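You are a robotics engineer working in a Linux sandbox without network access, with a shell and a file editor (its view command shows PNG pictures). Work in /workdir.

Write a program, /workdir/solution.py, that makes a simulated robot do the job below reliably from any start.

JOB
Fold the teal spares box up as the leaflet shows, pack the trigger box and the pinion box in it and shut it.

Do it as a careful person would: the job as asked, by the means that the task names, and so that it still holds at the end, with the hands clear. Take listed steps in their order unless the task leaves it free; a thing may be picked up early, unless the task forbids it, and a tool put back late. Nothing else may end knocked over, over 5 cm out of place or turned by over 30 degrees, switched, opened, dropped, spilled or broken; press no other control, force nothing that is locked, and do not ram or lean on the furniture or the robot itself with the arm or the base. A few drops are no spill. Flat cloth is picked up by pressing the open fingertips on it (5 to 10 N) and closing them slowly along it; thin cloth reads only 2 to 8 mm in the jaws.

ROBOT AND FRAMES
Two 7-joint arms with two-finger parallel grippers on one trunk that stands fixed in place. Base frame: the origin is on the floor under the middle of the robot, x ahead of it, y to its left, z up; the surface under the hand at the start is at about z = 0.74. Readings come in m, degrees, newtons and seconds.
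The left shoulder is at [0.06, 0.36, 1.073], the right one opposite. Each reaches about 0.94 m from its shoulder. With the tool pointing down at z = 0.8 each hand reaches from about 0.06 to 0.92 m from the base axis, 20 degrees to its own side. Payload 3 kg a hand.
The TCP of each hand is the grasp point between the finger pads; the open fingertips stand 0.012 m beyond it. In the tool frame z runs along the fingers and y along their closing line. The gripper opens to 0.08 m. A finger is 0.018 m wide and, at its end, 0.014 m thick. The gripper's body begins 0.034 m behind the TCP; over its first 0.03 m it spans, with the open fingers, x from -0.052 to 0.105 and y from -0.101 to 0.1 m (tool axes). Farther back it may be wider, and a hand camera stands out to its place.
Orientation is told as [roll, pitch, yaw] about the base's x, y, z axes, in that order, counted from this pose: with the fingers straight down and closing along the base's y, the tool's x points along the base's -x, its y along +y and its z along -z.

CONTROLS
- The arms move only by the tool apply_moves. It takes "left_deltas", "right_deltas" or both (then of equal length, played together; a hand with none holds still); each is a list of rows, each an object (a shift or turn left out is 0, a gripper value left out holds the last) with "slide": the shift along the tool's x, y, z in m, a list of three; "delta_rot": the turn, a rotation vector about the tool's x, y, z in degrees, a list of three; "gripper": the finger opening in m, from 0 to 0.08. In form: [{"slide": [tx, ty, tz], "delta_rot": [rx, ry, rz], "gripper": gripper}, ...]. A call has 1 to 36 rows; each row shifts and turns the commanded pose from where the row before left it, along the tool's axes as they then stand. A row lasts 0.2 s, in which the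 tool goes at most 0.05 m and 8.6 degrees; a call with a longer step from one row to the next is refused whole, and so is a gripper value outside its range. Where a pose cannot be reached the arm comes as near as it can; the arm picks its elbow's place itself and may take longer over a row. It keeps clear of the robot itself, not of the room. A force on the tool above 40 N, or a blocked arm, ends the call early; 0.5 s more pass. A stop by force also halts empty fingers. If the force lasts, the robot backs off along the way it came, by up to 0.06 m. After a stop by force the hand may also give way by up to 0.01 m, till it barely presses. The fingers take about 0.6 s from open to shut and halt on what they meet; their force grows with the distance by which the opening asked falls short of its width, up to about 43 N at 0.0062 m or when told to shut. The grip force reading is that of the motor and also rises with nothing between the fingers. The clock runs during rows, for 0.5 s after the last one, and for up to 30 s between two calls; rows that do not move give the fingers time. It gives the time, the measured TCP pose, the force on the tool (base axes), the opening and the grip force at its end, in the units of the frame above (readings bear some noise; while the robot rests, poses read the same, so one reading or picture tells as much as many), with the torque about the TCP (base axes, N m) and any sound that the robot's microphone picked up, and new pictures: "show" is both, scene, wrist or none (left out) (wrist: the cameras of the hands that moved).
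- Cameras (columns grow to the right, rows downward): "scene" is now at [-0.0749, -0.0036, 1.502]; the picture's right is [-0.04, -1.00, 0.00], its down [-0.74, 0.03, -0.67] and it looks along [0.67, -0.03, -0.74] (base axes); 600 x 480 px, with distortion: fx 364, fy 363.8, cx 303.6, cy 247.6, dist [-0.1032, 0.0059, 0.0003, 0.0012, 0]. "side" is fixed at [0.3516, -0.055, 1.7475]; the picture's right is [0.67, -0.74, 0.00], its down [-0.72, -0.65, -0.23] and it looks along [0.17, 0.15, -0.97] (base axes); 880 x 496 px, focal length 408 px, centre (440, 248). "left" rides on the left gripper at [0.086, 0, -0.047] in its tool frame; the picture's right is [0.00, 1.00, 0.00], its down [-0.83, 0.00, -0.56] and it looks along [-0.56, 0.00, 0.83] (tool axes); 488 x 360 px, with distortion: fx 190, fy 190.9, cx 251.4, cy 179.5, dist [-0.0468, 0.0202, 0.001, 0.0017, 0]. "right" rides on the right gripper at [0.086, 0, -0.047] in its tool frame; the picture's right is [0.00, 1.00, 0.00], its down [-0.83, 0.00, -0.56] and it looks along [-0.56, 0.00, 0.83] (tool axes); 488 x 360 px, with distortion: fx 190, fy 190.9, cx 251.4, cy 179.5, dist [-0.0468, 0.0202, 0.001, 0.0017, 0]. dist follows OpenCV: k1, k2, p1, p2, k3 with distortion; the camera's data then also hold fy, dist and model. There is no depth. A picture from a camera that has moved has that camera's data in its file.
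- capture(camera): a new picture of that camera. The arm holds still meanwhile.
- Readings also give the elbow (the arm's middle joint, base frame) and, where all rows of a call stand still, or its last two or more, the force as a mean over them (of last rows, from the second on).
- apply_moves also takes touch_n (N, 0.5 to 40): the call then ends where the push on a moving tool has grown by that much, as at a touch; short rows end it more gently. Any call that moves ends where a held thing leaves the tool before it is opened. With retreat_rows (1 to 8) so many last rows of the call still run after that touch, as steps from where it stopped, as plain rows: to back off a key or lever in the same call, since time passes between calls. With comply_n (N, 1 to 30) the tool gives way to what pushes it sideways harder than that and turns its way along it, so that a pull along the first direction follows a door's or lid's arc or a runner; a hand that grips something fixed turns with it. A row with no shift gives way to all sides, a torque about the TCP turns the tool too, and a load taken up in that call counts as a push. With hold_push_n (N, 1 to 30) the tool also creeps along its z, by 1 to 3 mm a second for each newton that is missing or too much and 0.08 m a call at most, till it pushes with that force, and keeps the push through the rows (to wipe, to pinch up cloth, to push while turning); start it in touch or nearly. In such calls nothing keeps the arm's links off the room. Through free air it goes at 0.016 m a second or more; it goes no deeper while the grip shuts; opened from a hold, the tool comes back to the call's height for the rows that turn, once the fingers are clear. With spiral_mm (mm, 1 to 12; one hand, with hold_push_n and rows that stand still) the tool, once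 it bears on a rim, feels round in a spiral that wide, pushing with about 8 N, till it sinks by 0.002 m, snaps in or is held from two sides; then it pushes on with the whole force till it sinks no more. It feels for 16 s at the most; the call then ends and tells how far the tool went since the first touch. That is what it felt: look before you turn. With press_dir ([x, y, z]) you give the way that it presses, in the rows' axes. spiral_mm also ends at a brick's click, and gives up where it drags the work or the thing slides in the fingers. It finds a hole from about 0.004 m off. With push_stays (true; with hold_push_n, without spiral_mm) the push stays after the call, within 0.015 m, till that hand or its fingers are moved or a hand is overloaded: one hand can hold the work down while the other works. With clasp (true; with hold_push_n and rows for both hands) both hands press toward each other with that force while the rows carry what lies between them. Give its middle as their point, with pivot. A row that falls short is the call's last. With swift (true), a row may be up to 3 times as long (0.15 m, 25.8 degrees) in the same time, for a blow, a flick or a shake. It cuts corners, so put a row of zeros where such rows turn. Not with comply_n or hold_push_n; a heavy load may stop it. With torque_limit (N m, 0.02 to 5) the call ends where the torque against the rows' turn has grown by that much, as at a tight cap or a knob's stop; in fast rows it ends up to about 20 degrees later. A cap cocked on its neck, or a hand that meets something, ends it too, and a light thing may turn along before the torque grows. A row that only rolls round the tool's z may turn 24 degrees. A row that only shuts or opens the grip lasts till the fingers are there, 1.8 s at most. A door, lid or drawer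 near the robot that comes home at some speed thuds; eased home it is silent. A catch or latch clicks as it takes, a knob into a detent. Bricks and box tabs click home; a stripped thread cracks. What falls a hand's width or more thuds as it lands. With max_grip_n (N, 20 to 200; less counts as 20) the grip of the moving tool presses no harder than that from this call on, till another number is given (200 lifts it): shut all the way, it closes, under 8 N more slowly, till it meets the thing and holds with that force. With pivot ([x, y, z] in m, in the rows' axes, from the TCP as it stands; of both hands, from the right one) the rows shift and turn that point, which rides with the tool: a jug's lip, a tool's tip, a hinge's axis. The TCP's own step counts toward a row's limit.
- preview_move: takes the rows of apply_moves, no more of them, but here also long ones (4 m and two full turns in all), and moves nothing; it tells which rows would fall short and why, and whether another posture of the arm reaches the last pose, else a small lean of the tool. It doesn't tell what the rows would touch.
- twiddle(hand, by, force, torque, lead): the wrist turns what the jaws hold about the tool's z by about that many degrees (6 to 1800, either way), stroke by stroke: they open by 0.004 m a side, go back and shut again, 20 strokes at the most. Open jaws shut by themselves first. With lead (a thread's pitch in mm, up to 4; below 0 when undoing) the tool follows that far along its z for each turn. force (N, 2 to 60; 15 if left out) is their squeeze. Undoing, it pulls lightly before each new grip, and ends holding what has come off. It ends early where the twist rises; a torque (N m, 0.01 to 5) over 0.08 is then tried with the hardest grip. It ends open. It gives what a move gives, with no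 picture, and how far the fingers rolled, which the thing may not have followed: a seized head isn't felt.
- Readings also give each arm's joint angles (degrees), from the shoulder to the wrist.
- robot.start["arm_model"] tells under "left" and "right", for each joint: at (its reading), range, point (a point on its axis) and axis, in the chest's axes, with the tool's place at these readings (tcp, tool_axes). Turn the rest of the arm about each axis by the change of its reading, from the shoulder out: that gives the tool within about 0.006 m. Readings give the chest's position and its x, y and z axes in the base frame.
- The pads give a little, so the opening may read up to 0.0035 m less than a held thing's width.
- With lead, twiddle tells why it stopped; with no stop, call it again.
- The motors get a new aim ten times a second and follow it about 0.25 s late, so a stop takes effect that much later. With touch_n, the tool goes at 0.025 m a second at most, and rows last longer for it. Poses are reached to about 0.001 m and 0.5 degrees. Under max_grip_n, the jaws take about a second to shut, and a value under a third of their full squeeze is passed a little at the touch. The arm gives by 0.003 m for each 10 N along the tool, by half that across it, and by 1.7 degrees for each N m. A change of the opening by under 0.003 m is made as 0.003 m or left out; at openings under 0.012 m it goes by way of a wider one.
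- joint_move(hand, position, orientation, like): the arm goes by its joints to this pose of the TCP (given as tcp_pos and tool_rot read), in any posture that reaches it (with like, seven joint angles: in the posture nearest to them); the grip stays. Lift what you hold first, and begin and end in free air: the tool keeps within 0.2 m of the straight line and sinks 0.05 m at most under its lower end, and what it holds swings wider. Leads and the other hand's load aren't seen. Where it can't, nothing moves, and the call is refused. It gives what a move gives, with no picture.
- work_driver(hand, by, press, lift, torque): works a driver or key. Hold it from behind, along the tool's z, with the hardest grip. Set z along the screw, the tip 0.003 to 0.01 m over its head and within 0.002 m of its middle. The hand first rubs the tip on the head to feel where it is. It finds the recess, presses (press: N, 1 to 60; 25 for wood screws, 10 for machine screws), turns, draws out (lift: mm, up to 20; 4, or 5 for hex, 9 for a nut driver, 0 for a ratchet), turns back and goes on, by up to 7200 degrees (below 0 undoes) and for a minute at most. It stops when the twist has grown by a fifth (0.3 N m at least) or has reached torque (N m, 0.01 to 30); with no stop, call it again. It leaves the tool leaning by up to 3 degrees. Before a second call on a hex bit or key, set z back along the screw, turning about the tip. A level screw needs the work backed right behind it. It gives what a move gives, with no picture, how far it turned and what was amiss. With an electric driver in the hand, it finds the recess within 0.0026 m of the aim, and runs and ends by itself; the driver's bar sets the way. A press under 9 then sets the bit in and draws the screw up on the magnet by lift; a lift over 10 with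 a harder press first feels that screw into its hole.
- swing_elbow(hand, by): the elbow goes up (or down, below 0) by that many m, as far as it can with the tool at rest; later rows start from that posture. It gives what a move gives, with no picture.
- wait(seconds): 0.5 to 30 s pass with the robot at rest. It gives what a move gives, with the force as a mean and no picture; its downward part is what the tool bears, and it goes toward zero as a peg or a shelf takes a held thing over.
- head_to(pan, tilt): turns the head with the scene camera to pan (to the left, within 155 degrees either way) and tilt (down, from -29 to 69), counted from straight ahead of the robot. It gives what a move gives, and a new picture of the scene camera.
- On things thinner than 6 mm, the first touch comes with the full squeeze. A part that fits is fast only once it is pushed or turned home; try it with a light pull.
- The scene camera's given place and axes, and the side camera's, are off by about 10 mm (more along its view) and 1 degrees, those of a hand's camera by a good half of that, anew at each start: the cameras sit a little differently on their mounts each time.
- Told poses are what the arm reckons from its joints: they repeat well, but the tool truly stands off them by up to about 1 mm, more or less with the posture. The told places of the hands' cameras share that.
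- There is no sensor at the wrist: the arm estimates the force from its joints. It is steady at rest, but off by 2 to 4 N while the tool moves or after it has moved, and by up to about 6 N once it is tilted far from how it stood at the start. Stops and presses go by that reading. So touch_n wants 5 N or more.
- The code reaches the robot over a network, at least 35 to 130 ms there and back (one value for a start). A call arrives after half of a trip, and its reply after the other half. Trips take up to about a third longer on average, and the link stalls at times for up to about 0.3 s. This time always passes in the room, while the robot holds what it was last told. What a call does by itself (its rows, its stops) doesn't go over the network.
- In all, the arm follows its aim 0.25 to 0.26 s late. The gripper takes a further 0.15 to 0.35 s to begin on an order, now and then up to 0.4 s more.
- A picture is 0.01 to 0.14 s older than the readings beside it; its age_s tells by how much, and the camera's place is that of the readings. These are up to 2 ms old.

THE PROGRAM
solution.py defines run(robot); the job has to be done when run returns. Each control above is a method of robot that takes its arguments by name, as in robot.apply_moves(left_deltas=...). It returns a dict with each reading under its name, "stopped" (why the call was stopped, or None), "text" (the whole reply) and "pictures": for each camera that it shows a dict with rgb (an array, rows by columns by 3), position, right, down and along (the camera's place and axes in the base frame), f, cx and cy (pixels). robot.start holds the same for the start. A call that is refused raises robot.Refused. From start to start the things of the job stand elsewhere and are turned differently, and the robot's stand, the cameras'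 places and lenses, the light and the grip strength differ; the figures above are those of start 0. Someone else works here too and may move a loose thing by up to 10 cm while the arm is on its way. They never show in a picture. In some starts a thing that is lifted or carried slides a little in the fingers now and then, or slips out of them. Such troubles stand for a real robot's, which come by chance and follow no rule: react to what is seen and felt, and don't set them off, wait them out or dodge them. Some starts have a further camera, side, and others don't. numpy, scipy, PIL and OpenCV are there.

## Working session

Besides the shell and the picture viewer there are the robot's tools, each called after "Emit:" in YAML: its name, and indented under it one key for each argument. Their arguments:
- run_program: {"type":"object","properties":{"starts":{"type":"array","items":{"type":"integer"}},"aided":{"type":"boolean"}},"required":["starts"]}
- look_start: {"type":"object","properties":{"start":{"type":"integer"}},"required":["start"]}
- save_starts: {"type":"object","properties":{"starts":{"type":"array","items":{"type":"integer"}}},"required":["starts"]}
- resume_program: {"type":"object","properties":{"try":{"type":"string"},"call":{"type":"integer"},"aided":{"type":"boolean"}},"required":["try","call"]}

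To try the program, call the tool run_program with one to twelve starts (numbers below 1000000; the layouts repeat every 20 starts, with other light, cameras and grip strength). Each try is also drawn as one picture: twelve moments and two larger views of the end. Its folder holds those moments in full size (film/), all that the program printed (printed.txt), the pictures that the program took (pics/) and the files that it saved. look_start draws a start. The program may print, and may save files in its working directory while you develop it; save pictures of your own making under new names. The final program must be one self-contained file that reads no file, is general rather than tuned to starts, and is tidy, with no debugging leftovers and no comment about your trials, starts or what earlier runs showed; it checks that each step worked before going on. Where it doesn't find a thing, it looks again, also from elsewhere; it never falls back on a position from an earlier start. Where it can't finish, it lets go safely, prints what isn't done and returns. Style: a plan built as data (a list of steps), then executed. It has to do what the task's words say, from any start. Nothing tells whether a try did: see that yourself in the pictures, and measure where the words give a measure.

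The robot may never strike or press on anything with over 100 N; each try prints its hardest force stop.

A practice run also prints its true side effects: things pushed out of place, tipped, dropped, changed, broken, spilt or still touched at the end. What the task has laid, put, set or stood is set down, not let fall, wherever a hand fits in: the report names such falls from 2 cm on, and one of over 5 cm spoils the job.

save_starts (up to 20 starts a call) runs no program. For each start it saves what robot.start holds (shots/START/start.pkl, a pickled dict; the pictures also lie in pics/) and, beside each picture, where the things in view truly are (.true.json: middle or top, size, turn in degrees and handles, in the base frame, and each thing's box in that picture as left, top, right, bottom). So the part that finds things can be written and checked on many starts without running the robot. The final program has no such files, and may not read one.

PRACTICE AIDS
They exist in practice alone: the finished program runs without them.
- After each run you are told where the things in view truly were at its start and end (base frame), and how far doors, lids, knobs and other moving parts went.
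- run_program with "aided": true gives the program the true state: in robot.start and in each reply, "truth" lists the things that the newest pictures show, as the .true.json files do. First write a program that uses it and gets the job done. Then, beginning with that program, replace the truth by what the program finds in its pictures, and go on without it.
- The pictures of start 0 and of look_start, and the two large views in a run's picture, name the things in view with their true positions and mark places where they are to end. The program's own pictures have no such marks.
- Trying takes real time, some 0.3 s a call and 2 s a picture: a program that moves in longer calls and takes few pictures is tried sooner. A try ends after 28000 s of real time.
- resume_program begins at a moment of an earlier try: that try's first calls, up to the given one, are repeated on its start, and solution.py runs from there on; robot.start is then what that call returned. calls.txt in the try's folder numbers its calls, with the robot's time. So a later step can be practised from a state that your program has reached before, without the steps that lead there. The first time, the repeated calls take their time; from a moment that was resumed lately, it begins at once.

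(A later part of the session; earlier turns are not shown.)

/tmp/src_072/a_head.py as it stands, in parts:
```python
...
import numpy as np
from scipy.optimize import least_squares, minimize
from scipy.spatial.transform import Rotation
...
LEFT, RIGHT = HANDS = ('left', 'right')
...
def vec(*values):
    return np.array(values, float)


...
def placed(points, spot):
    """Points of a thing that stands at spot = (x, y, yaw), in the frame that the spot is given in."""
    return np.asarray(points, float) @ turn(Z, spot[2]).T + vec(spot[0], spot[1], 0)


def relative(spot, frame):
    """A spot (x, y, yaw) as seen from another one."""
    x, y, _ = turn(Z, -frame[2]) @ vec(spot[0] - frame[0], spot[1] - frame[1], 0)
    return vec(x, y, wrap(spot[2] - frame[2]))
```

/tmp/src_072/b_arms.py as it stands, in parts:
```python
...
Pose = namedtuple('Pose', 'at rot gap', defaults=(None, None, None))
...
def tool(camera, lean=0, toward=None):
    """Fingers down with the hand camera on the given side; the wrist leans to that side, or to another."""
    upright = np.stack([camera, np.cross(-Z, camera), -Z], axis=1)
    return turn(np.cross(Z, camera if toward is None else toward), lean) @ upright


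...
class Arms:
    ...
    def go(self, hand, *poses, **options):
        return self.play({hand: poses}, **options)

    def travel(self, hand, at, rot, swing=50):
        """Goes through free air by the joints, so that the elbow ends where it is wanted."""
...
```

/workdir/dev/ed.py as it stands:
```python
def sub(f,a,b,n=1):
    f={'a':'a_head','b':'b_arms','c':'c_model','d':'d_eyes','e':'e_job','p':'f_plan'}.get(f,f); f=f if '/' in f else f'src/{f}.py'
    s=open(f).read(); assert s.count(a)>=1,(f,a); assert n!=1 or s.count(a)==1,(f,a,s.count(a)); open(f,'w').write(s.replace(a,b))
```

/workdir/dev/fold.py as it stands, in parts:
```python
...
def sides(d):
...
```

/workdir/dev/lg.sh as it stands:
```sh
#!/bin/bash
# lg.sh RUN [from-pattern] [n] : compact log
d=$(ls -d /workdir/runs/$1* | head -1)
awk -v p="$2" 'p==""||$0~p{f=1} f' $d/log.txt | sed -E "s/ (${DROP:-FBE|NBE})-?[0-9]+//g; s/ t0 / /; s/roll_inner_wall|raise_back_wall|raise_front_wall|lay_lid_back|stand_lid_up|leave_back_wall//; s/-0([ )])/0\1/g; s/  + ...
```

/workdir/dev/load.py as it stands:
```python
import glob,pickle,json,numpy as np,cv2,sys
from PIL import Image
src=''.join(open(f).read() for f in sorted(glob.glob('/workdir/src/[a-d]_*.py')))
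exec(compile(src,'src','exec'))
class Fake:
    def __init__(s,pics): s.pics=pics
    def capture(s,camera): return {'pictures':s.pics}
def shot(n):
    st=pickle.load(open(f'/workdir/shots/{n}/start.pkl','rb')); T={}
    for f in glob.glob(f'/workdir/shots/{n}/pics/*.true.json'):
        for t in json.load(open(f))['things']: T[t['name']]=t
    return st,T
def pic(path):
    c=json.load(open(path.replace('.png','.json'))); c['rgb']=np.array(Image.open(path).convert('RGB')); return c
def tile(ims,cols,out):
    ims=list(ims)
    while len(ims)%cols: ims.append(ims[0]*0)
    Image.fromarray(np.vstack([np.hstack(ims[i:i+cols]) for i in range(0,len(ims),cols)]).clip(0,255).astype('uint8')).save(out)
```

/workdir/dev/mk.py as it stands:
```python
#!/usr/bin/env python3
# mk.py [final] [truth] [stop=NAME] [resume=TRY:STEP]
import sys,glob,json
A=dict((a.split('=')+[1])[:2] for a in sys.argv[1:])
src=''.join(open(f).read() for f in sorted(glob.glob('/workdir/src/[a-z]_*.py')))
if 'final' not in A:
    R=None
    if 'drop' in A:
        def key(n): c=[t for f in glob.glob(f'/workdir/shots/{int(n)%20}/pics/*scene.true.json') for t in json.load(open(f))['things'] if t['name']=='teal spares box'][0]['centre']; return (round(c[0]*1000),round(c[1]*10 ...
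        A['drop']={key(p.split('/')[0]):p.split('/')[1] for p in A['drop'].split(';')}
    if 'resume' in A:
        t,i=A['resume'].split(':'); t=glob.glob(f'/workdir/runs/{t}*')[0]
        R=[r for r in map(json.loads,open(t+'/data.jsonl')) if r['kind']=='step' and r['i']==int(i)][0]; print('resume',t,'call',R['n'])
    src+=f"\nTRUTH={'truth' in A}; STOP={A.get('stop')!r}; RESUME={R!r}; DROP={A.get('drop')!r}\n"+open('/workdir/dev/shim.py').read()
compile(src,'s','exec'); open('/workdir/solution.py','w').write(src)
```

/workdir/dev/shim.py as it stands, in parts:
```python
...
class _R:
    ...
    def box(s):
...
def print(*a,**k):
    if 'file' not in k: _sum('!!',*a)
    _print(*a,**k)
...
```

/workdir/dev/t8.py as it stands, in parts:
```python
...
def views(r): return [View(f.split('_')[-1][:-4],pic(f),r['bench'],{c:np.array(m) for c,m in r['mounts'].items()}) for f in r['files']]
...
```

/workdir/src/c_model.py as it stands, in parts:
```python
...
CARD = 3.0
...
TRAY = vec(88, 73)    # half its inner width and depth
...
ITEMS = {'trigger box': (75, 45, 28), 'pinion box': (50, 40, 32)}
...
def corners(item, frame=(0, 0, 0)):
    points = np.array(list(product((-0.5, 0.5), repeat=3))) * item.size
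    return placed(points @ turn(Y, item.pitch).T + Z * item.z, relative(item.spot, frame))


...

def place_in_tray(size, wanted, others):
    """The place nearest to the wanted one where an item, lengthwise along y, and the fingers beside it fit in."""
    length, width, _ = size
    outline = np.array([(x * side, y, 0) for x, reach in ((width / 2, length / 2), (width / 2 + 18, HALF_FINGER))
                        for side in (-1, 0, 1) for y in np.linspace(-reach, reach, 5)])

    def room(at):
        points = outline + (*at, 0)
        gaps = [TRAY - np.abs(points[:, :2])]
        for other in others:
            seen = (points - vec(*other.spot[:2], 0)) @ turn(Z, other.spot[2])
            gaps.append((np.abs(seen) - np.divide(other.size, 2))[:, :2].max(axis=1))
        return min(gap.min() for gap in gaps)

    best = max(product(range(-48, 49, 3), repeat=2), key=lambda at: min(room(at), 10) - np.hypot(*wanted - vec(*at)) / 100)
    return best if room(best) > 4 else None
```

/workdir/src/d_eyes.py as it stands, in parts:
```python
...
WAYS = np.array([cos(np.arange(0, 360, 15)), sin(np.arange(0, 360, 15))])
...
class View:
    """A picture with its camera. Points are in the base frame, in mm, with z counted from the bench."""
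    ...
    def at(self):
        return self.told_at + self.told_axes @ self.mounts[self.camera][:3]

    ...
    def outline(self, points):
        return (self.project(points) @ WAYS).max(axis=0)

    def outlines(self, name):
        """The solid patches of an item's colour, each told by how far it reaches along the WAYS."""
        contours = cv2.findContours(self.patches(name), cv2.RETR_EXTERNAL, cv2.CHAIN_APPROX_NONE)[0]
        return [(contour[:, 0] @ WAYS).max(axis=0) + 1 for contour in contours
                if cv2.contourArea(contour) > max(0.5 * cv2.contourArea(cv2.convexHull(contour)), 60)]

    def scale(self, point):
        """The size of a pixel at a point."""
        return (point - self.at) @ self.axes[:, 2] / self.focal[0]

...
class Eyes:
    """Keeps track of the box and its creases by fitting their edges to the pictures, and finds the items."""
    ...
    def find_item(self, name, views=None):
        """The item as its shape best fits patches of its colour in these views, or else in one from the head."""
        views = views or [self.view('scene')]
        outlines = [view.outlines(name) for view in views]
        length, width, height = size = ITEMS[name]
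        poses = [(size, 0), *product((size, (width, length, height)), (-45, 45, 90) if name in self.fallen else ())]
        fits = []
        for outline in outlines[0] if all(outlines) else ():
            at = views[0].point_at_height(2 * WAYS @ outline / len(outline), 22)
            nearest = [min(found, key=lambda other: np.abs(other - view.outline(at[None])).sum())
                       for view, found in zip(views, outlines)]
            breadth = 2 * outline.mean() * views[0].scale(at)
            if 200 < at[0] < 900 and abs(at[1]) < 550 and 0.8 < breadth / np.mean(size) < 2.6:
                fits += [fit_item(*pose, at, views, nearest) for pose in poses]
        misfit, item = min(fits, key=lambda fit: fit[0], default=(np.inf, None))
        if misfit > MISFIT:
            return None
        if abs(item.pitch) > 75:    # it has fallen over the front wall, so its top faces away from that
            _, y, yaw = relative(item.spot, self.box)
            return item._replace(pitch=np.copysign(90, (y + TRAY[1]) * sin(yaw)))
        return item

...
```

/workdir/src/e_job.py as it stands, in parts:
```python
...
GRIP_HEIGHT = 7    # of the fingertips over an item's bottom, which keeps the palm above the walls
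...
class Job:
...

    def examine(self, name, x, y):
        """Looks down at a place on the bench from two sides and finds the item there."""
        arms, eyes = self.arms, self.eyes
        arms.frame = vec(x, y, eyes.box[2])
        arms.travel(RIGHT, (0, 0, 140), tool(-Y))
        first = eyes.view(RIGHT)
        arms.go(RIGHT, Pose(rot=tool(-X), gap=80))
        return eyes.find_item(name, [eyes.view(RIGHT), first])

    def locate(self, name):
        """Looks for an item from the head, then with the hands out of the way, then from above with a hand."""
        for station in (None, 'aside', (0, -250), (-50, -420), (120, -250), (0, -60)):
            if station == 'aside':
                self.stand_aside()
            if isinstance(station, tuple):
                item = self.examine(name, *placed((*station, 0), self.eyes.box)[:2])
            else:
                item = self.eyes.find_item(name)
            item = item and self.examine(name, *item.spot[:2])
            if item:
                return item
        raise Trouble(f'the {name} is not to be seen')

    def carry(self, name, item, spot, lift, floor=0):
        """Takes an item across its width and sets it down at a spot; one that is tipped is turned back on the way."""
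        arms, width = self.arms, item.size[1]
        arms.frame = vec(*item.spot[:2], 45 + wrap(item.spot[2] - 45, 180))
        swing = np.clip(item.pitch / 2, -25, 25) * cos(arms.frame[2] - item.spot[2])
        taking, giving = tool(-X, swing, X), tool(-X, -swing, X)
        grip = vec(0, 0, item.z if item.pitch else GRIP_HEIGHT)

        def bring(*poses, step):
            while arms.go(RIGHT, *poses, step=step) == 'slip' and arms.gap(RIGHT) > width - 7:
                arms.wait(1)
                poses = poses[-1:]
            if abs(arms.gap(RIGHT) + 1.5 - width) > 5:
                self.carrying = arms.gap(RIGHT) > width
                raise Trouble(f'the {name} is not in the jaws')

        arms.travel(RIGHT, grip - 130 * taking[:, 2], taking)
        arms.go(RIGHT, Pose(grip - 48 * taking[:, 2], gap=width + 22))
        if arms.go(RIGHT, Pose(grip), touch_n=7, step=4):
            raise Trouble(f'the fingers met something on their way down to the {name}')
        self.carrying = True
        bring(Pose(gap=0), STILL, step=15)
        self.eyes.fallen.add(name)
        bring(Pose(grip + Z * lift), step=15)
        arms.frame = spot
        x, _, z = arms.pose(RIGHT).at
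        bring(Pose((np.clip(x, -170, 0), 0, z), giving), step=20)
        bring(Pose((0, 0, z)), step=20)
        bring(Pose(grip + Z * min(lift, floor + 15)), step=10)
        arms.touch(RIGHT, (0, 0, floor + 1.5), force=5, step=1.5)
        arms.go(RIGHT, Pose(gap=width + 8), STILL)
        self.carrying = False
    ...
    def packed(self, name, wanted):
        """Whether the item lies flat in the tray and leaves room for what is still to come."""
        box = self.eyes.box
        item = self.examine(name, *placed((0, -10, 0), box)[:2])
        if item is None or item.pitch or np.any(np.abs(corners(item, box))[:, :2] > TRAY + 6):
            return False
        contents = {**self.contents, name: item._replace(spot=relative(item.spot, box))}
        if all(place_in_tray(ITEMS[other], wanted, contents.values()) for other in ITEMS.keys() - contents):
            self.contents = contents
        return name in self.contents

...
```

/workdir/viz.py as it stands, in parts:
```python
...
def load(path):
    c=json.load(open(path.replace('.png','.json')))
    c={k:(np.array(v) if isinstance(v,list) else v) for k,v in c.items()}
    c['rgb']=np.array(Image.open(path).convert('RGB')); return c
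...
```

View /workdir/pics/t.png

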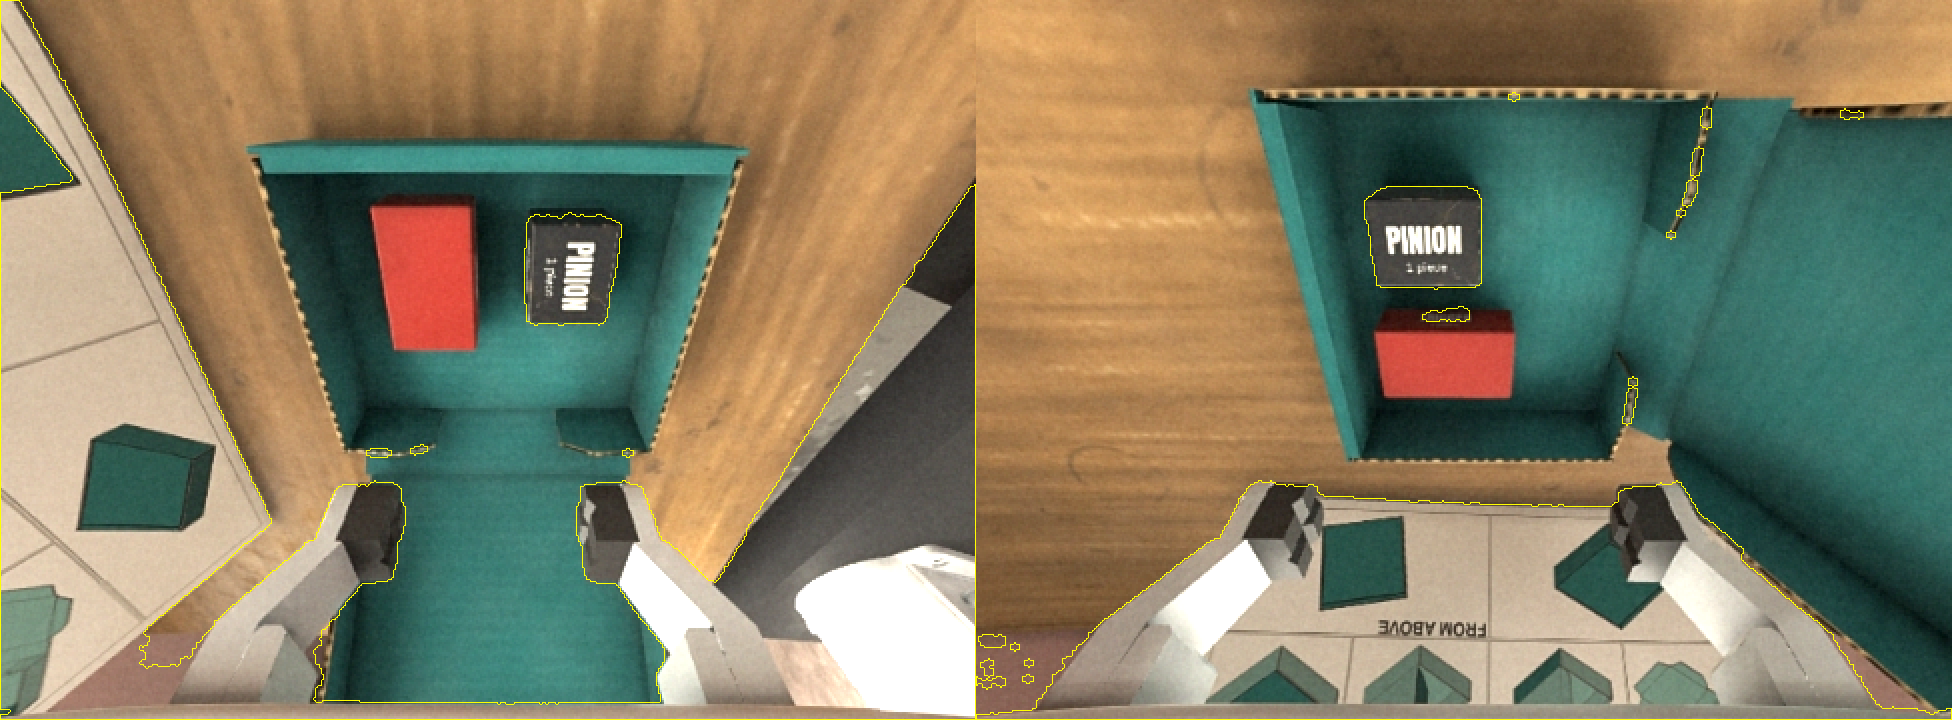

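```bash
cd /workdir && cat > dev/t11.py <<'E'
exec(open('dev/load.py').read())
d,name=sys.argv[1:3]; name=[n for n in ITEMS if n[0]==name][0]
R=[r for r in map(json.loads,open(f'runs/{d}/data.jsonl')) if 'mounts' in r][-1]
V=[View(f.split('_')[-1][:-4],pic(f),R['bench'],{c:np.array(m) for c,m in R['mounts'].items()}) for g in sys.argv[3:] for f in glob.glob(f'runs/{d}/pics/{g}*.png')]
_f=fit_item
def fit_item(*a):
    f=_f(*a); print(np.round(a[2]),round(f[0],2),np.round(relative(f[1].spot,R['tbox']),1),round(f[1].z,1),[np.round((v.outline(corners(f[1]))-o)*v.scale(a[2])).astype(int).tolist() for v,o in zip(a[3],a[4])]); return f
print(Eyes(None).find_item(name,V))
for v in V: print([np.round(2*WAYS@o/len(o)) for o in v.outlines(name)]); print(Eyes(None).find_item(name,[v]))
E
python3 dev/t11.py 076_start13 p 641 639
```

```text
[490.  52.  22.] 2.18 [-36.  -23.2  88.9] 17.5 [[9, 3, -2, -7, -12, -16, -19, -14, -7, 0, 7, 13, 23, 38, 49, 58, 63, 65, 59, 60, 56, 49, 38, 24], [-1, -1, 0, 1, 1, 1, 0, 1, 1, 1, 1, 0, 0, 0, 1, 2, 2, 2, 0, 1, 0, -2, -2, -1]]
None
[array([  7., 337.]), array([  8., 320.]), array([244., 331.]), array([327., 200.]), array([235., 157.]), array([224., 118.]), array([358.,  88.])]
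[490.  52.  22.] 2.62 [-22.8 -19.8 167. ] 17.4 [[12, 1, 1, 1, 1, 1, 0, -3, 1, 5, 8, 11, 13, 20, 32, 43, 52, 56, 55, 48, 47, 42, 34, 23]]
None
[array([285., 134.])]
[486.  54.  22.] 0.46 [-36.8 -23.2  88.5] 17.4 [[0, -1, 1, 1, 2, 1, 0, 0, 1, 0, 0, -1, -1, -1, 1, 2, 2, 2, 0, 1, 1, -1, -1, 0]]
Item(spot=array([486.34311173,  55.83077593,  98.01781741]), size=(50, 40, 32), pitch=0, z=np.float64(17.416255031934345))
```

```bash
cd /workdir && cat > /tmp/e.py <<'E'
exec(open('dev/ed.py').read())
sub('d','''            nearest = [min(found, key=lambda other: np.abs(other - view.outline(at[None])).sum())
                       for view, found in zip(views, outlines)]
            breadth = 2 * outline.mean() * views[0].scale(at)
''','''            breadth = 2 * outline.mean() * views[0].scale(at)
            nearest = [outline]
            for view, found in zip(views[1:], outlines[1:]):
                expected = view.outline(at[None]) + breadth / 2 / view.scale(at)
                nearest.append(found[np.abs(found - expected).sum(axis=1).argmin()])
''')
sub('e','''    def examine(self, name, x, y):
        """Looks down at a place on the bench from two sides and finds the item there."""
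        arms, eyes = self.arms, self.eyes
        arms.frame = vec(x, y, eyes.box[2])
        arms.travel(RIGHT, (0, 0, 140), tool(-Y))
        first = eyes.view(RIGHT)
        arms.go(RIGHT, Pose(rot=tool(-X), gap=80))
        return eyes.find_item(name, [eyes.view(RIGHT), first])
''','''    def look_down(self, x, y):
        """Views of a place on the bench from two sides."""
        arms, eyes = self.arms, self.eyes
        arms.frame = vec(x, y, eyes.box[2])
        arms.travel(RIGHT, (0, 0, 140), tool(-Y))
        first = eyes.view(RIGHT)
        arms.go(RIGHT, Pose(rot=tool(-X), gap=80))
        return [eyes.view(RIGHT), first]
''')
sub('e','''            if isinstance(station, tuple):
                item = self.examine(name, *placed((*station, 0), self.eyes.box)[:2])
            else:
                item = self.eyes.find_item(name)
            item = item and self.examine(name, *item.spot[:2])
''','''            views = isinstance(station, tuple) and self.look_down(*placed((*station, 0), self.eyes.box)[:2])
            item = self.eyes.find_item(name, views)
            item = item and self.eyes.find_item(name, self.look_down(*item.spot[:2]))
''')
sub('e','''        grip = vec(0, 0, item.z if item.pitch else GRIP_HEIGHT)
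''','''        boxed = self.angles['front wall'] > 45 and in_tray(item, self.eyes.box)
        grip = vec(0, 0, item.z if item.pitch else GRIP_HEIGHT)
        start = grip + Z * CARD * boxed
''')
sub('e','''        arms.travel(RIGHT, grip - 130 * taking[:, 2], taking)
        arms.go(RIGHT, Pose(grip - 48 * taking[:, 2], gap=width + 22))
        if arms.go(RIGHT, Pose(grip), touch_n=7, step=4):
''','''        arms.travel(RIGHT, start - 130 * taking[:, 2], taking)
        arms.go(RIGHT, Pose(start - 48 * taking[:, 2], gap=width + (9 if boxed else 22)))
        if arms.go(RIGHT, Pose(start), touch_n=7, step=4):
''')
sub('e',"bring(Pose(grip + Z * lift), step=15)","bring(Pose(start + Z * lift), step=15)")
sub('e','''        item = self.examine(name, *placed((0, -10, 0), box)[:2])
        if item is None or item.pitch or np.any(np.abs(corners(item, box))[:, :2] > TRAY + 6):
            return False
''','''        views = self.look_down(*placed((0, -10, 0), box)[:2])
        item = next(filter(None, (self.eyes.find_item(name, some) for some in (views, views[:1], views[1:]))), None)
        if item is None or item.pitch or not in_tray(item, box):
            return False
''')
sub('c','''def place_in_tray(''','''def in_tray(item, box):
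    return bool(np.all(np.abs(corners(item, box))[:, :2] < TRAY + 6))


def place_in_tray(''')
sub('src/a_head.py','import least_squares, minimize','import least_squares')
E
python3 /tmp/e.py && grep -n minimize src/*; python3 dev/t11.py 076_start13 p 641 639 | cut -c1-150; python3 dev/mk.py resume=072_start13:17 drop="13/-20,-,10,-"
```

```text
[490.  52.  22.] 0.76 [-34.8 -25.7  89. ] 18.1 [[0, 0, 0, 0, 0, -1, -3, -2, -1, -1, -1, -1, -2, -1, 0, 0, 1, 1, 1, 2, 3, 3, 3, 2], [-1, -2, -1, -1, -1
Item(spot=array([488.70971983,  53.69936817,  98.47666348]), size=(50, 40, 32), pitch=0, z=np.float64(18.11514231881623))
[array([  7., 337.]), array([  8., 320.]), array([244., 331.]), array([327., 200.]), array([235., 157.]), array([224., 118.]), array([358.,  88.])]
[490.  52.  22.] 0.29 [-33.1 -27.2  88.3] 17.5 [[-1, -2, -1, 0, 0, 0, -1, 0, 0, 0, 0, 0, -1, -1, 0, 0, 0, 0, -1, 0, 1, 1, 1, 0]]
Item(spot=array([490.64526501,  52.53802951,  97.74139499]), size=(50, 40, 32), pitch=0, z=np.float64(17.533477883385192))
[array([285., 134.])]
[486.  54.  22.] 0.46 [-36.8 -23.2  88.5] 17.4 [[0, -1, 1, 1, 2, 1, 0, 0, 1, 0, 0, -1, -1, -1, 1, 2, 2, 2, 0, 1, 1, -1, -1, 0]]
Item(spot=array([486.34311173,  55.83077593,  98.01781741]), size=(50, 40, 32), pitch=0, z=np.float64(17.416255031934345))
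resume /workdir/runs/072_start13 call 366
```

Emit:
resume_program:
  try: "072_start13"
  call: 366
  aided: true

```text
start 13: the program ran to its end; ended at 863 s after 161 calls; force stops 0; side effects: trigger box was dropped, not set down; pinion box was dropped, not set down; trigger box was let fall 6 cm into its place; pinion box was let fall 6 cm into its place; picture: runs/077_start13/film.png
truly, at the start (base frame, m): teal spares box middle [0.518, 0.062, 0.741], turned 1.0 degrees; trigger box middle [0.41, -0.211, 0.754], turned 143.0 degrees; teal spares box inside top [0.517, 0.064, 0.743], turned 1.0 degrees; pinion box middle [0.589, -0.161, 0.756], turned 9.0 degrees; box leaflet middle [0.805, 0.134, 0.873], turned -84.0 degrees; teal spares box right back ear middle [0.63, 0.168, 0.741], turned to 0.0 degrees (shut 90.0, open 0.0); teal spares box right side middle [0.632, 0.064, 0.741], turned to 0.0 degrees (shut 90.0, open 0.0); teal spares box back wall middle [0.516, 0.166, 0.741], turned to -0.0 degrees (shut 90.0, open 0.0); teal spares box right lid wing middle [0.618, 0.27, 0.741], turned to 0.0 degrees (shut 90.0, open 0.0); teal spares box lid middle [0.514, 0.265, 0.741], turned to 0.0 degrees (shut 90.0, open 0.0); teal spares box inner wall middle [0.52, -0.094, 0.741], turned to 0.0 degrees (shut 90.0, open 0.0); teal spares box right front ear middle [0.633, -0.043, 0.741], turned to -0.0 degrees (shut 90.0, open 0.0); teal spares box front wall middle [0.519, -0.042, 0.741], turned to -0.0 degrees (shut 90.0, open 0.0); teal spares box left back ear middle [0.402, 0.163, 0.741], turned to 0.0 degrees (shut 90.0, open 0.0); teal spares box left side middle [0.403, 0.06, 0.741], turned to 0.0 degrees (shut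 90.0, open 0.0); teal spares box wall top middle [0.52, -0.068, 0.741], turned to -0.0 degrees (shut 90.0, open 0.0)
truly, at the end (base frame, m): teal spares box middle [0.508, 0.086, 0.741], turned 8.0 degrees; trigger box middle [0.539, 0.113, 0.757], turned -82.0 degrees; teal spares box inside top [0.508, 0.088, 0.743], turned 8.0 degrees; pinion box middle [0.478, 0.051, 0.759], turned 98.0 degrees; red gasket middle [0.556, -0.591, 0.751], turned -81.0 degrees; teal spares box back wall middle [0.496, 0.168, 0.764], turned to 87.2 degrees (shut 90.0, open 0.0); teal spares box left back ear middle [0.431, 0.154, 0.764], turned to 89.4 degrees (shut 90.0, open 0.0); teal spares box right back ear middle [0.562, 0.174, 0.764], turned to 89.4 degrees (shut 90.0, open 0.0); teal spares box lid middle [0.507, 0.093, 0.786], turned to 92.9 degrees (shut 90.0, open 0.0); teal spacer ring middle [0.71, -0.567, 0.744], turned -87.0 degrees; teal spares box left lid wing middle [0.422, 0.078, 0.769], turned to 90.1 degrees (shut 90.0, open 0.0); teal spares box right lid wing middle [0.593, 0.103, 0.769], turned to 91.6 degrees (shut 90.0, open 0.0); brass ring gear middle [0.579, -0.736, 0.745], turned -91.0 degrees; teal spares box left side middle [0.418, 0.073, 0.764], turned to 89.8 degrees (shut 90.0, open 0.0)
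truly, parts that move: teal spares box right back ear turns from 90 (shut) to 0 (open) degrees: 0 at the start, 0 to 89.4 on the way, 89.4 at the end; teal spares box right side turns from 90 (shut) to 0 (open) degrees: 0 at the start, 0 to 89.6 on the way, 89.6 at the end; teal spares box back wall turns from 90 (shut) to 0 (open) degrees: -0 at the start, -0 to 87.2 on the way, 87.2 at the end; teal spares box right lid wing turns from 90 (shut) to 0 (open) degrees: 0 at the start, 0 to 92.3 on the way, 91.6 at the end; teal spares box lid turns from 90 (shut) to 0 (open) degrees: 0 at the start, 0 to 93.1 on the way, 92.9 at the end; teal spares box inner wall turns from 90 (shut) to 0 (open) degrees: 0 at the start, 0 to 89.6 on the way, 87.2 at the end; teal spares box right front ear turns from 90 (shut) to 0 (open) degrees: -0 at the start, -0 to -0 on the way, -0 at the end; teal spares box front wall turns from 90 (shut) to 0 (open) degrees: -0 at the start, -0 to 90.6 on the way, 89.4 at the end
pack the trigger box: the trigger box is not in the jaws
pack the pinion box: the pinion box is not in the jaws
shut the lid: a hand met nothing where it should have
The spares box is folded, packed and shut.
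```

```bash
cd /workdir && DROP="FBE|NBE|FFE|NFE|FS|NS|FW|WT|IW|FWG|NWG" W=170 dev/lg.sh 077_start13 "^## 17" 150 | grep -v "inspect\|stand_aside\|look_down"; cat runs/075_start13/sum.txt | head -40
```

```text
## 17 @366 pack the trigger box
 item t scene (-3.1 0.9 -1.5) w45 p0 z16 true (-146 -281 134) z14
 item t right (-0.3 1.2 -0.5) w45 p0 z15 true (-146 -281 134) z14
[372] T carry:1229 r(0 0 137) F(1 -1 -2) g80 b(-100 294 46) BW42 LID21 FL65 
[373] carry:1230 r(0 0 55) F(0 -2 0) g67 t(1 -1 14)y1t0 p(146 107 16)y46t0 
[374] carry:1231 r(0 0 7) F(2 -2 -2) g67 t(1 -1 14)y1t0 p(146 107 16)y46t0 
[375] bring:1222 r(0 0 7) F(1 -2 -2) g44 t(1 1 14)y1t0 p(146 107 16)y46t0 
[376] bring:1222 r(0 0 72) F(2 -2 -2) g44 t(0 0 78)y-0t0 p(146 107 16)y46t0 
[377] bring:1222 r(-170 0 72) F(-2 -1 -2) g44 t(-170 -1 79)y0t0 p(-333 0 16)y89t0 
[378] bring:1222 r(-46 0 72) F(-2 0 -3) g44 t(-45 0 78)y0t0 p(-333 0 16)y89t0 
[379] bring:1222 r(-46 0 72) F(-2 0 -2) g56 t(-45 0 17)y0t0 p(-333 0 16)y89t0 
[380] bring:1222 r(-46 0 72) F(-2 0 -3) g0 t(-45 0 17)y0t0 p(-333 0 16)y89t0 
## DROP ['-20'] t(35 -20 -89 17)t0 p(37 -307 0 16)t0
## !! pack the trigger box: the trigger box is not in the jaws
[381] let_go:1290 r(-46 0 170) F(-2 -1 -1) g0 b(-26 35 -90) BW42 LID21 FL65 
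## look True 0.88 err (1.1 3.2 -0.1)/85/86
 item t scene (7.0 0.6 -0.3) w45 p0 z15 true (34 -23 -89) z17
 item t right (0.8 1.6 -0.2) w45 p0 z16 true (34 -23 -89) z17
[393] T carry:1229 r(0 0 140) F(-1 0 -2) g80 b(18 36 -90) BW42 LID21 FL65 
[394] carry:1230 r(0 0 58) F(-1 0 -1) g54 t(-1 1 17)y0t0 p(-289 1 16)y89t0 
[395] carry:1231 r(0 -1 10) F(-1 -1 -1) g54 t(-1 1 17)y0t0 p(-289 1 16)y89t0 
[396] bring:1222 r(0 0 10) F(-2 0 -2) g44 t(-2 -1 17)y0t0 p(-289 1 16)y89t0 
[397] bring:1222 r(0 -1 75) F(-2 -1 -2) g44 t(-2 -1 82)y0t0 p(-289 1 16)y89t0 
[398] bring:1222 r(-43 -1 75) F(-2 1 -2) g44 t(-44 -1 82)y1t0 p(-331 -3 16)y90t0 
[399] bring:1222 r(0 0 75) F(-2 2 -2) g44 t(-1 0 82)y1t0 p(-331 -3 16)y90t0 
[400] bring:1222 r(0 -1 25) F(-1 1 -2) g44 t(-1 -1 32)y1t0 p(-331 -3 16)y90t0 
[401] carry:1242 r(0 0 10) F(-2 0 -1) g44 t(-1 0 17)y1t0 p(-331 -3 16)y90t0 TOUCH
[402] carry:1243 r(0 0 10) F(0 0 -2) g53 t(-1 0 17)y-0t0 p(-331 -3 16)y90t0 
[403] carry:1247 r(-1 0 150) F(-1 0 -2) g53 t(-1 0 17)y-0t0 p(-331 -3 16)y90t0 
## look True 0.77 err (0.9 3.7 0.1)/85/86/89
 item t right (0.8 2.6 1.0) w45 p0 z16 true (33 19 -91) z17
## 18 @412 pack the pinion box
## item p scene None true (35 -311 -1) z16
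 item p scene (-0.1 -1.8 1.7) w40 p0 z17 true (35 -311 -1) z16
 item p right (-0.8 1.8 0.2) w40 p0 z17 true (35 -311 -1) z16
[420] T carry:1229 r(0 0 137) F(1 -2 -2) g80 b(-38 305 0) BW42 LID21 FL65 
[421] carry:1230 r(0 0 55) F(-1 -2 -2) g62 t(-4 328 17)y90t0 p(1 -2 16)y-0t0 
[422] carry:1231 r(0 0 7) F(0 -2 -1) g62 t(-4 328 17)y90t0 p(1 -2 16)y-0t0 
[423] bring:1222 r(0 1 7) F(0 -1 -1) g40 t(-4 328 17)y90t0 p(0 0 16)y-0t0 
[424] bring:1222 r(0 0 72) F(0 -3 -2) g40 t(-4 328 17)y90t0 p(0 0 81)y-0t0 
[425] bring:1222 r(-170 0 72) F(-2 0 -2) g40 t(49 -69 17)y-1t0 p(-171 -1 81)y-1t0 
[426] bring:1222 r(35 0 72) F(-1 0 -4) g40 t(49 -69 17)y-1t0 p(35 0 81)y0t0 
[427] bring:1222 r(36 0 72) F(-2 -1 -2) g52 t(49 -69 17)y-1t0 p(35 0 19)y0t0 
[428] bring:1222 r(36 0 72) F(-2 0 -2) g0 t(49 -69 17)y-1t0 p(35 0 19)y0t0 
## DROP ['10'] t(34 23 -90 17)t0 p(-35 9 91 19)t0
## !! pack the pinion box: the pinion box is not in the jaws
[429] let_go:1290 r(37 0 170) F(-2 -1 -2) g0 b(26 -35 -90) BW42 LID21 FL65 
## look True 0.89 err (0.7 3.3 0.1)/90/85/86/89
## item p scene None true (-36 6 90) z19
## item p scene None true (-36 6 90) z19
## item p right None true (-36 6 90) z19
## item p right None true (-36 6 90) z19
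## item p right None true (-36 6 90) z19
 item p right (1.0 3.7 -0.6) w40 p0 z18 true (-36 6 90) z19
 item p right (1.1 2.2 -0.8) w40 p0 z18 true (-36 6 90) z19
[459] T carry:1229 r(0 0 140) F(-1 0 -1) g80 b(-11 -33 -90) BW42 LID21 FL65 
[460] carry:1230 r(0 0 57) F(-1 0 -1) g49 t(12 -67 17)y-0t0 p(-2 1 19)y1t0 
[461] carry:1231 r(0 0 9) F(-1 0 0) g49 t(12 -67 17)y-0t0 p(-2 1 19)y1t0 
[462] bring:1222 r(0 0 10) F(-1 1 -1) g40 t(12 -67 17)y-0t0 p(-2 -1 19)y-0t0 
[463] bring:1222 r(-1 0 75) F(-1 0 -2) g40 t(12 -67 17)y-0t0 p(-3 0 84)y-0t0 
[464] bring:1222 r(0 0 75) F(-2 -1 -2) g40 t(50 -69 17)y-1t0 p(-3 0 85)y-1t0 
[465] bring:1222 r(0 0 75) F(-2 -1 -1) g40 t(50 -69 17)y-1t0 p(-3 0 84)y-1t0 
[466] bring:1222 r(0 0 25) F(-2 -1 -2) g40 t(50 -69 17)y-1t0 p(-3 0 34)y-1t0 
[467] carry:1242 r(1 0 10) F(-1 -1 -1) g40 t(50 -69 17)y-1t0 p(-2 0 19)y-1t0 TOUCH
[468] carry:1243 r(0 0 10) F(-2 -1 -1) g48 t(50 -69 17)y-1t0 p(-3 0 19)y-1t0 
[469] carry:1247 r(0 1 150) F(-1 0 -1) g48 t(50 -69 17)y-1t0 p(-3 0 19)y-1t0 
## look True 0.74 err (0.7 3.7 0.1)/90/85/86/89
 item p right (0.7 1.7 -0.6) w40 p0 z18 true (-36 -33 89) z19
## 19 @478 shut the lid
[479] T shut:1159 l(0 330 200) F(-1 1 1) g80 b(-1 6 0) BW42 LID21 FL65 
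[480] hold_front_wall:1094 r(-1 -79 110) F(3 2 0) g80 b(-1 6 0) BW42 LID21 FL65 
[481] hold_front_wall:1095 r(0 -80 62) F(3 1 0) g80 b(-1 6 0) BW42 LID21 FL65 
[482] hold_front_wall:1095 r(0 -80 44) F(4 1 0) g80 b(-1 6 0) BW42 LID21 FL65 
## !! shut the lid: a hand met nothing where it should have
[483] let_go:1290 r(-1 -80 170) F(3 1 -1) g80 b(-1 6 0) BW42 LID21 FL65 
## look True 0.89 err (0.8 3.6 0.1)/90/85/86/89 BW44/42 LID19/21 FL61/65
[490] T shut:1159 l(0 330 200) F(-1 1 0) g80 b(-1 -4 0) BW42 LID21 FL65 
[491] hold_front_wall:1094 r(0 -80 110) F(2 1 0) g80 b(-1 -4 0) BW42 LID21 FL65 
[492] hold_front_wall:1095 r(0 -80 62) F(4 1 -1) g80 b(-1 -4 0) BW42 LID21 FL65 
[493] hold_front_wall:1095 r(1 -80 52) F(4 2 1) g80 b(-1 -4 0) BW42 LID21 FL65 TOUCH
[494] hold_front_wall:1095 r(1 -80 52) F(3 1 19) g79 b(-1 -4 0) BW42 LID21 FL65 
[495] shut:1162 l(0 159 115) F(0 2 0) g80 r(1 -80 52) F(4 2 19) g79 b(-1 -4 0) BW52 LID29 FL65 
[496] shut:1165 l(1 120 95) F(-1 3 0) g80 r(1 -80 52) F(3 2 20) g79 b(-1 -4 0) BW59 LID38 FL65 
[497] shut:1165 l(0 88 80) F(0 3 -1) g80 r(1 -80 52) F(3 2 20) g79 b(-1 -4 0) BW68 LID48 FL65 
[498] shut:1165 l(1 65 69) F(0 3 1) g80 r(1 -80 52) F(4 2 19) g80 b(-1 -3 0) BW77 LID54 FL65 
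[499] shut:1165 l(1 57 66) F(0 3 0) g80 r(1 -80 52) F(4 2 19) g80 b(-1 -3 0) BW84 LID55 FL65 
[500] shut:1167 r(-1 -132 67) F(3 2 -2) g80 b(-3 -15 0) BW79 LID54 FL65 
[501] shut:1168 r(0 -133 75) F(3 2 0) g80 b(-3 -15 0) BW80 LID54 FL65 
[502] shut:1169 l(1 49 56) F(0 2 2) g80 b(-3 -15 0) BW87 LID68 FL65 
[503] shut:1170 r(1 -86 80) F(2 -1 0) g80 b(-2 -14 0) BW84 LID72 FL93 
[504] shut:1171 r(0 -71 72) F(3 -3 1) g80 b(-2 -1 0) BW85 LID75 FL103 
[505] shut:1173 l(1 48 53) F(-1 4 2) g80 r(1 -74 62) F(3 -1 0) g80 b(-2 -1 0) BW86 LID79 FL100 
[506] shut:1173 l(1 47 50) F(1 2 0) g80 r(1 -77 52) F(4 -1 1) g80 b(-2 0 0) BW86 LID84 FL94 
[507] shut:1174 r(0 -158 84) F(3 1 -1) g80 b(-2 -1 0) BW86 LID84 FL91 
[508] shut:1175 l(1 45 44) F(-1 1 0) g80 b(-2 -2 0) BW87 LID91 FL88 
[509] shut:1177 l(0 200 170) F(0 0 1) g80 b(-2 -2 0) BW87 LID91 FL88 
## look True 0.96 err (-0.1 3.1 -0.1)/90/89 BW88/87 LID89/91/92 FL66/88
## 20 @514 press the lid level
[515] press_lid:1182 r(-1 -71 70) F(0 0 -1) g80 b(0 -3 0) BW87 LID91 FL88 
[516] press_lid:1183 r(0 -72 48) F(1 -2 -1) g80 b(0 -3 0) BW87 LID93 FL87 TOUCH
[517] press_lid:1185 r(0 -71 48) F(-2 -2 13) g79 b(0 -3 0) BW87 LID93 FL86 
[518] press_lid:1185 r(0 -71 48) F(-3 -4 20) g79 b(0 -3 0) BW87 LID93 FL85 
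[519] press_lid:1185 r(0 -71 47) F(-5 -5 25) g79 b(0 -3 0) BW87 LID93 FL85 
[520] press_lid:1186 r(0 -73 138) F(1 -2 -3) g80 b(0 -3 0) BW87 LID93 FL85 
[521] press_lid:1186 r(0 -72 150) F(1 -1 -2) g80 b(0 -3 0) BW87 LID93 FL85 
## look True 0.92 err (0.0 3.1 -0.1)/90/89 BW90/87 LID88/93/92 FL62/85
## !! The spares box is folded, packed and shut.
17 @366 pack the trigger box
DROP ['-50'] t(36 -42 -89 38)t40 p(37 -307 -0 16)t0
!! pack the trigger box: the trigger box is not in the jaws
  look True 0.82 err (0.9 3.5 0.3) FFE84/90 NFE82/90 FBE91/85 NBE95/86
  item t right (0.4 2.2 -3.3) w45 p43 z38 true (35 -45 -89) t40 z38
  item t scene (2.8 -0.5 -4.9) w45 p44 z38 true (35 -45 -89) t40 z38
  item t right (0.4 1.8 -2.1) w45 p43 z38 true (35 -45 -89) t40 z38
  item t scene (3.5 -0.1 -7.8) w45 p43 z37 true (35 -45 -89) t40 z38
  item t scene (2.3 -0.4 -4.6) w45 p44 z38 true (35 -45 -89) t40 z38
  item t right (1.0 2.1 -3.1) w45 p44 z38 true (35 -45 -89) t40 z38
  item t scene (-6.1 -0.3 4.4) w45 p-12 z23 true (-47 -282 -179) t0 z14
DROP ['-110'] t(33 -115 -90 36)t44 p(36 -306 -0 16)t0
!! pack the trigger box: the trigger box is not in the jaws
  look True 0.81 err (1.1 3.3 -0.2) FFE84/90 NFE81/90 FBE91/85 NBE96/86 FL61/65
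  item t right None true (32 -118 -90) t44 z36
  item t scene (-1.3 -1.1 -1.0) w45 p-45 z38 true (32 -118 -90) t44 z36
  item t right (-0.7 0.7 0.6) w45 p-46 z38 true (32 -118 -90) t44 z36
  item t scene (-1.1 -1.3 -1.5) w45 p-44 z38 true (32 -118 -90) t44 z36
  item t scene (-1.0 -0.9 -1.9) w45 p-44 z38 true (32 -118 -90) t44 z36
  item t right (-0.7 0.3 0.5) w45 p-46 z38 true (32 -118 -90) t44 z36
  item t scene (-5.2 0.2 2.2) w45 p-12 z23 true (-52 -282 179) t0 z14
DROP ['-72'] t(32 6 90 17)t180 p(36 -307 -0 16)t0
!! pack the trigger box: the trigger box is not in the jaws
  look True 0.89 err (0.8 3.0 0.0) FFE84/90 NFE82/90 FBE92/85 NBE94/86
18 @489 pack the pinion box
  item p scene None true (35 -310 -1) t0 z16
DROP ['-90'] t(32 6 90 17)t180 p(-38 -105 90 25)t90
!! pack the pinion box: the pinion box is not in the jaws
  look True 0.83 err (0.9 2.9 0.1) FFE84/90 NFE79/90 FBE91/85 NBE95/86 FW85/89 FL61/65
  item p right (-0.4 1.5 -0.2) w40 p96 z28 true (-39 -108 89) t90 z25
  item p scene None true (-39 -108 89) t90 z25
  item p scene (7.3 3.8 -89.6) w40 p0 z17 true (-39 -108 89) t90 z25
  item p right (-1.2 2.9 0.2) w40 p89 z27 true (-39 -108 89) t90 z25
  item p scene (7.3 3.8 -89.6) w40 p0 z17 true (-39 -108 89) t90 z25
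  item p scene (4.6 3.7 8.3) w50 p90 z22 true (-39 -108 89) t90 z25
  item p right (-1.1 2.7 0.2) w40 p89 z27 true (-39 -108 89) t90 z25
  item p scene (-8.9 0.6 -6.3) w40 p20 z25 true (-62 -282 179) t180 z16
  look True 0.77 err (1.0 3.7 0.1) FFE84/90 NFE80/90 FBE91/85 NBE96/86
```

```bash
cd /workdir && grep -l "not in the jaws\|slip" runs/0[5-7]*/printed.txt; for d in $(grep -l "not in the jaws" runs/0[5-7]*/printed.txt | xargs -n1 dirname | head -3); do echo $d; grep -n -B6 -A3 "not in the jaws" $d/log.txt | cut -c1-200 | head -24; done
```

```text
runs/069_start2/printed.txt
runs/071_start12/printed.txt
runs/072_start16/printed.txt
runs/073_start19/printed.txt
runs/074_start22/printed.txt
runs/074_start23/printed.txt
runs/074_start24/printed.txt
runs/074_start25/printed.txt
runs/074_start26/printed.txt
runs/075_start13/printed.txt
runs/076_start13/printed.txt
runs/077_start13/printed.txt
runs/069_start2
28-[38] T approach:1114 r(1 0 150) F(1 -1 2) g80  b(249 28 -77) t0  
29-[39] approach:1115 r(0 0 100) F(1 -2 1) g67  t(1 1 13)y-0t0 p(-23 166 15)y55t0 
30-  item trigger box right ('(-0.3 0.1 0.2)', (75, 45, 28)) (577 -62 -75)
31-[41] carry:1130 r(0 0 55) F(1 -1 0) g67  t(-44 1 13)y-1t0 p(-25 165 15)y55t0 
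32-[42] carry:1131 r(1 -0 7) F(0 -2 1) g67  t(-74 1 13)y-1t0 p(-25 165 15)y55t0 
33-[43] carry:1133 r(0 -0 7) F(0 -1 1) g0  t(-74 1 13)y-1t0 p(-25 165 15)y55t0 
34:## !! make room: the trigger box is not in the jaws
35-[44] let_go:1164 l(508 -6 280) F(2 3 -0) g80  b(247 26 -77) t0  
36-[45] let_go:1164 r(0 -0 7) F(0 -1 1) g10  b(247 26 -77) t0  
37-[46] let_go:1165 r(-1 -0 169) F(1 -3 -0) g10  b(247 26 -77) t0  
runs/071_start12
368-[407] T approach:1148 r(0 0 150) F(-0 -1 0) g53  b(-140 264 6) t0 FS89 NS90 FFE90 NFE90 FBE85 NBE87 FW89 WT89 IW90 BW44 LID22 FWG91 NWG90 FL65 
369-[408] approach:1149 r(0 0 100) F(1 -1 1) g62  t(-109 287 16)y-83t0 p(-4 1 15)y7t0 
370-  item pinion box right ('(1.9 1.3 0.2)', (50, 40, 32)) (662 -175 10)
371-[410] carry:1164 r(-0 1 54) F(1 -1 2) g62  t(-71 296 16)y90t0 p(-50 22 15)y-0t0 
372-[411] carry:1165 r(-0 0 7) F(1 -1 2) g62  t(-71 296 16)y90t0 p(-68 31 15)y-0t0 
373-[412] carry:1168 r(-0 -0 7) F(1 -1 2) g0  t(-71 296 16)y90t0 p(-68 31 15)y-0t0 
374:## !! pack the pinion box: the pinion box is not in the jaws
375-[413] let_go:1201 r(-0 -0 4) F(-0 -0 1) g0  b(-105 277 -1) t0 FS89 NS90 FFE90 NFE90 FBE85 NBE87 FW89 WT89 IW90 BW44 LID22 FWG91 NWG90 FL65 
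376-[414] let_go:1203 r(0 -0 4) F(-0 -1 1) g10  b(-105 277 -1) t0 FS89 NS90 FFE90 NFE90 FBE85 NBE87 FW89 WT89 IW90 BW44 LID22 FWG91 NWG90 FL65 
377-[415] let_go:1207 r(-0 0 170) F(1 -0 -0) g10  b(-105 277 -1) t0 FS89 NS90 FFE90 NFE90 FBE85 NBE87 FW89 WT89 IW90 BW44 LID22 FWG91 NWG90 FL65 
runs/072_start16
30-[40] T approach:1178 r(-0 0 150) F(-2 0 -3) g80  b(77 252 -6) t0  
31-[41] approach:1179 r(-0 0 100) F(-1 1 -0) g62  t(106 -161 13)y-44t0 p(-2 0 15)y4t0 
32-  item pinion box right ('(1.2 1.7 -1.1)', (50, 40, 32)) (538 -103 35)
33-[43] carry:1192 r(-0 1 55) F(-2 1 1) g62  t(97 -167 13)y-47t0 p(-51 31 15)y-1t0 
34-[44] carry:1193 r(-0 0 7) F(-3 0 -1) g62  t(97 -167 13)y-47t0 p(-69 42 15)y-1t0 
35-[45] carry:1196 r(-0 0 7) F(-3 0 -1) g0  t(97 -167 13)y-47t0 p(-69 42 15)y-1t0 
36:## !! make room: the pinion box is not in the jaws
37-[46] let_go:1233 r(0 0 4) F(-3 1 -1) g0  b(90 246 -9) t0  
38-[47] let_go:1235 r(0 0 4) F(-3 1 -0) g10  b(90 246 -9) t0  
39-[48] let_go:1239 r(-1 -1 170) F(-2 -1 -2) g10  b(90 246 -9) t0  xargs: dirname: terminated by signal 13
```

```bash
cd /workdir && grep -n "left the tool" runs/0[5-7]*/log.txt | cut -c1-260 | head -20; echo; grep -n "left the tool" runs/0[5-7]*/calls.txt | cut -c1-260 | head
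```

```text
runs/061_start14/log.txt:175:[196] roll_inner_wall:939 r(-0 -69 16) F(-2 2 1) g30 b(0 0 0) t0 FS90 NS90 FFE90 NFE90 FBE81 NBE85 FW88 WT97 IW50 STOP stopped in row 2 (right hand): the held thing left the tool; the commanded pose is now the measured one
runs/063_start8/log.txt:174:[195] roll_inner_wall:955 l(-1 107 2) F(-4 6 28) g80 r(-0 -73 15) F(-2 2 2) g26  b(-1 -2 -0) t0 FS90 NS90 FFE90 NFE90 FBE81 NBE85 FW89 WT97 IW56 STOP stopped in row 4 (right hand): the held thing left the tool; the commanded pose is
runs/064_start8/log.txt:44:[222] steadily:945 l(0 107 2) F(-5 4 26) g80 r(-1 -60 34) F(0 2 1) g45  b(0 14 -1) t0 FS87 NS87 FFE87 NFE87 FBE85 NBE88 FW67 WT39 IW79 STOP stopped in row 5 (right hand): the held thing left the tool; the commanded pose is now the me
runs/065_start8/log.txt:19:[195] steadily:945 l(0 107 2) F(-3 6 31) g80 r(0 -70 6) F(-1 2 1) g27  b(0 -1 -0) t1 FS90 NS90 FFE90 NFE90 FBE81 NBE85 FW88 WT96 IW59 STOP stopped in row 2 (right hand): the held thing left the tool; the commanded pose is now the mea
runs/068_start15/log.txt:160:[180] steadily:945 l(0 109 3) F(-4 7 31) g80 r(-0 -69 14) F(-3 1 2) g32  b(1 -0 -0) t0 FS90 NS90 FFE91 NFE91 FBE82 NBE89 FW90 WT97 IW49 STOP stopped in row 3 (right hand): the held thing left the tool; the commanded pose is now the
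runs/071_start0/log.txt:163:[185] steadily:989 l(0 108 3) F(-4 5 23) g80 r(0 -71 12) F(2 1 -2) g25  b(0 -1 -0) t0 FS90 NS90 FFE90 NFE90 FBE83 NBE84 FW90 WT98 IW57 STOP stopped in row 2 (right hand): the held thing left the tool; the commanded pose is now the m
runs/071_start12/log.txt:339:[376] carry:1173 r(-195 63 72) F(-2 0 1) g34  t(-215 78 13)y-71t0 p(-298 -71 15)y-90t0 STOP stopped in row 5 (right hand): the held thing left the tool; the commanded pose is now the measured one
runs/074_start24/log.txt:191:[215] steadily:1009 l(0 107 3) F(-4 7 23) g80 r(-0 -70 12) F(-1 3 1) g26  b(1 0 -0) t0 FS90 NS90 FFE90 NFE90 FBE82 NBE87 FW90 WT98 IW57 STOP stopped in row 2 (right hand): the held thing left the tool; the commanded pose is now the
runs/074_start25/log.txt:203:[228] steadily:1009 l(1 108 2) F(-1 2 23) g80 r(0 -70 8) F(-1 -0 1) g27  b(-1 0 -0) t0 FS89 NS89 FFE90 NFE90 FBE82 NBE87 FW88 WT81 IW76 STOP stopped in row 2 (right hand): the held thing left the tool; the commanded pose is now the
runs/074_start26/log.txt:176:[199] steadily:1009 l(0 108 3) F(-2 4 25) g80 r(1 -70 16) F(2 2 2) g31  b(0 -1 -0) t0 FS90 NS90 FFE91 NFE90 FBE83 NBE85 FW90 WT97 IW48 STOP stopped in row 3 (right hand): the held thing left the tool; the commanded pose is now the 
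```

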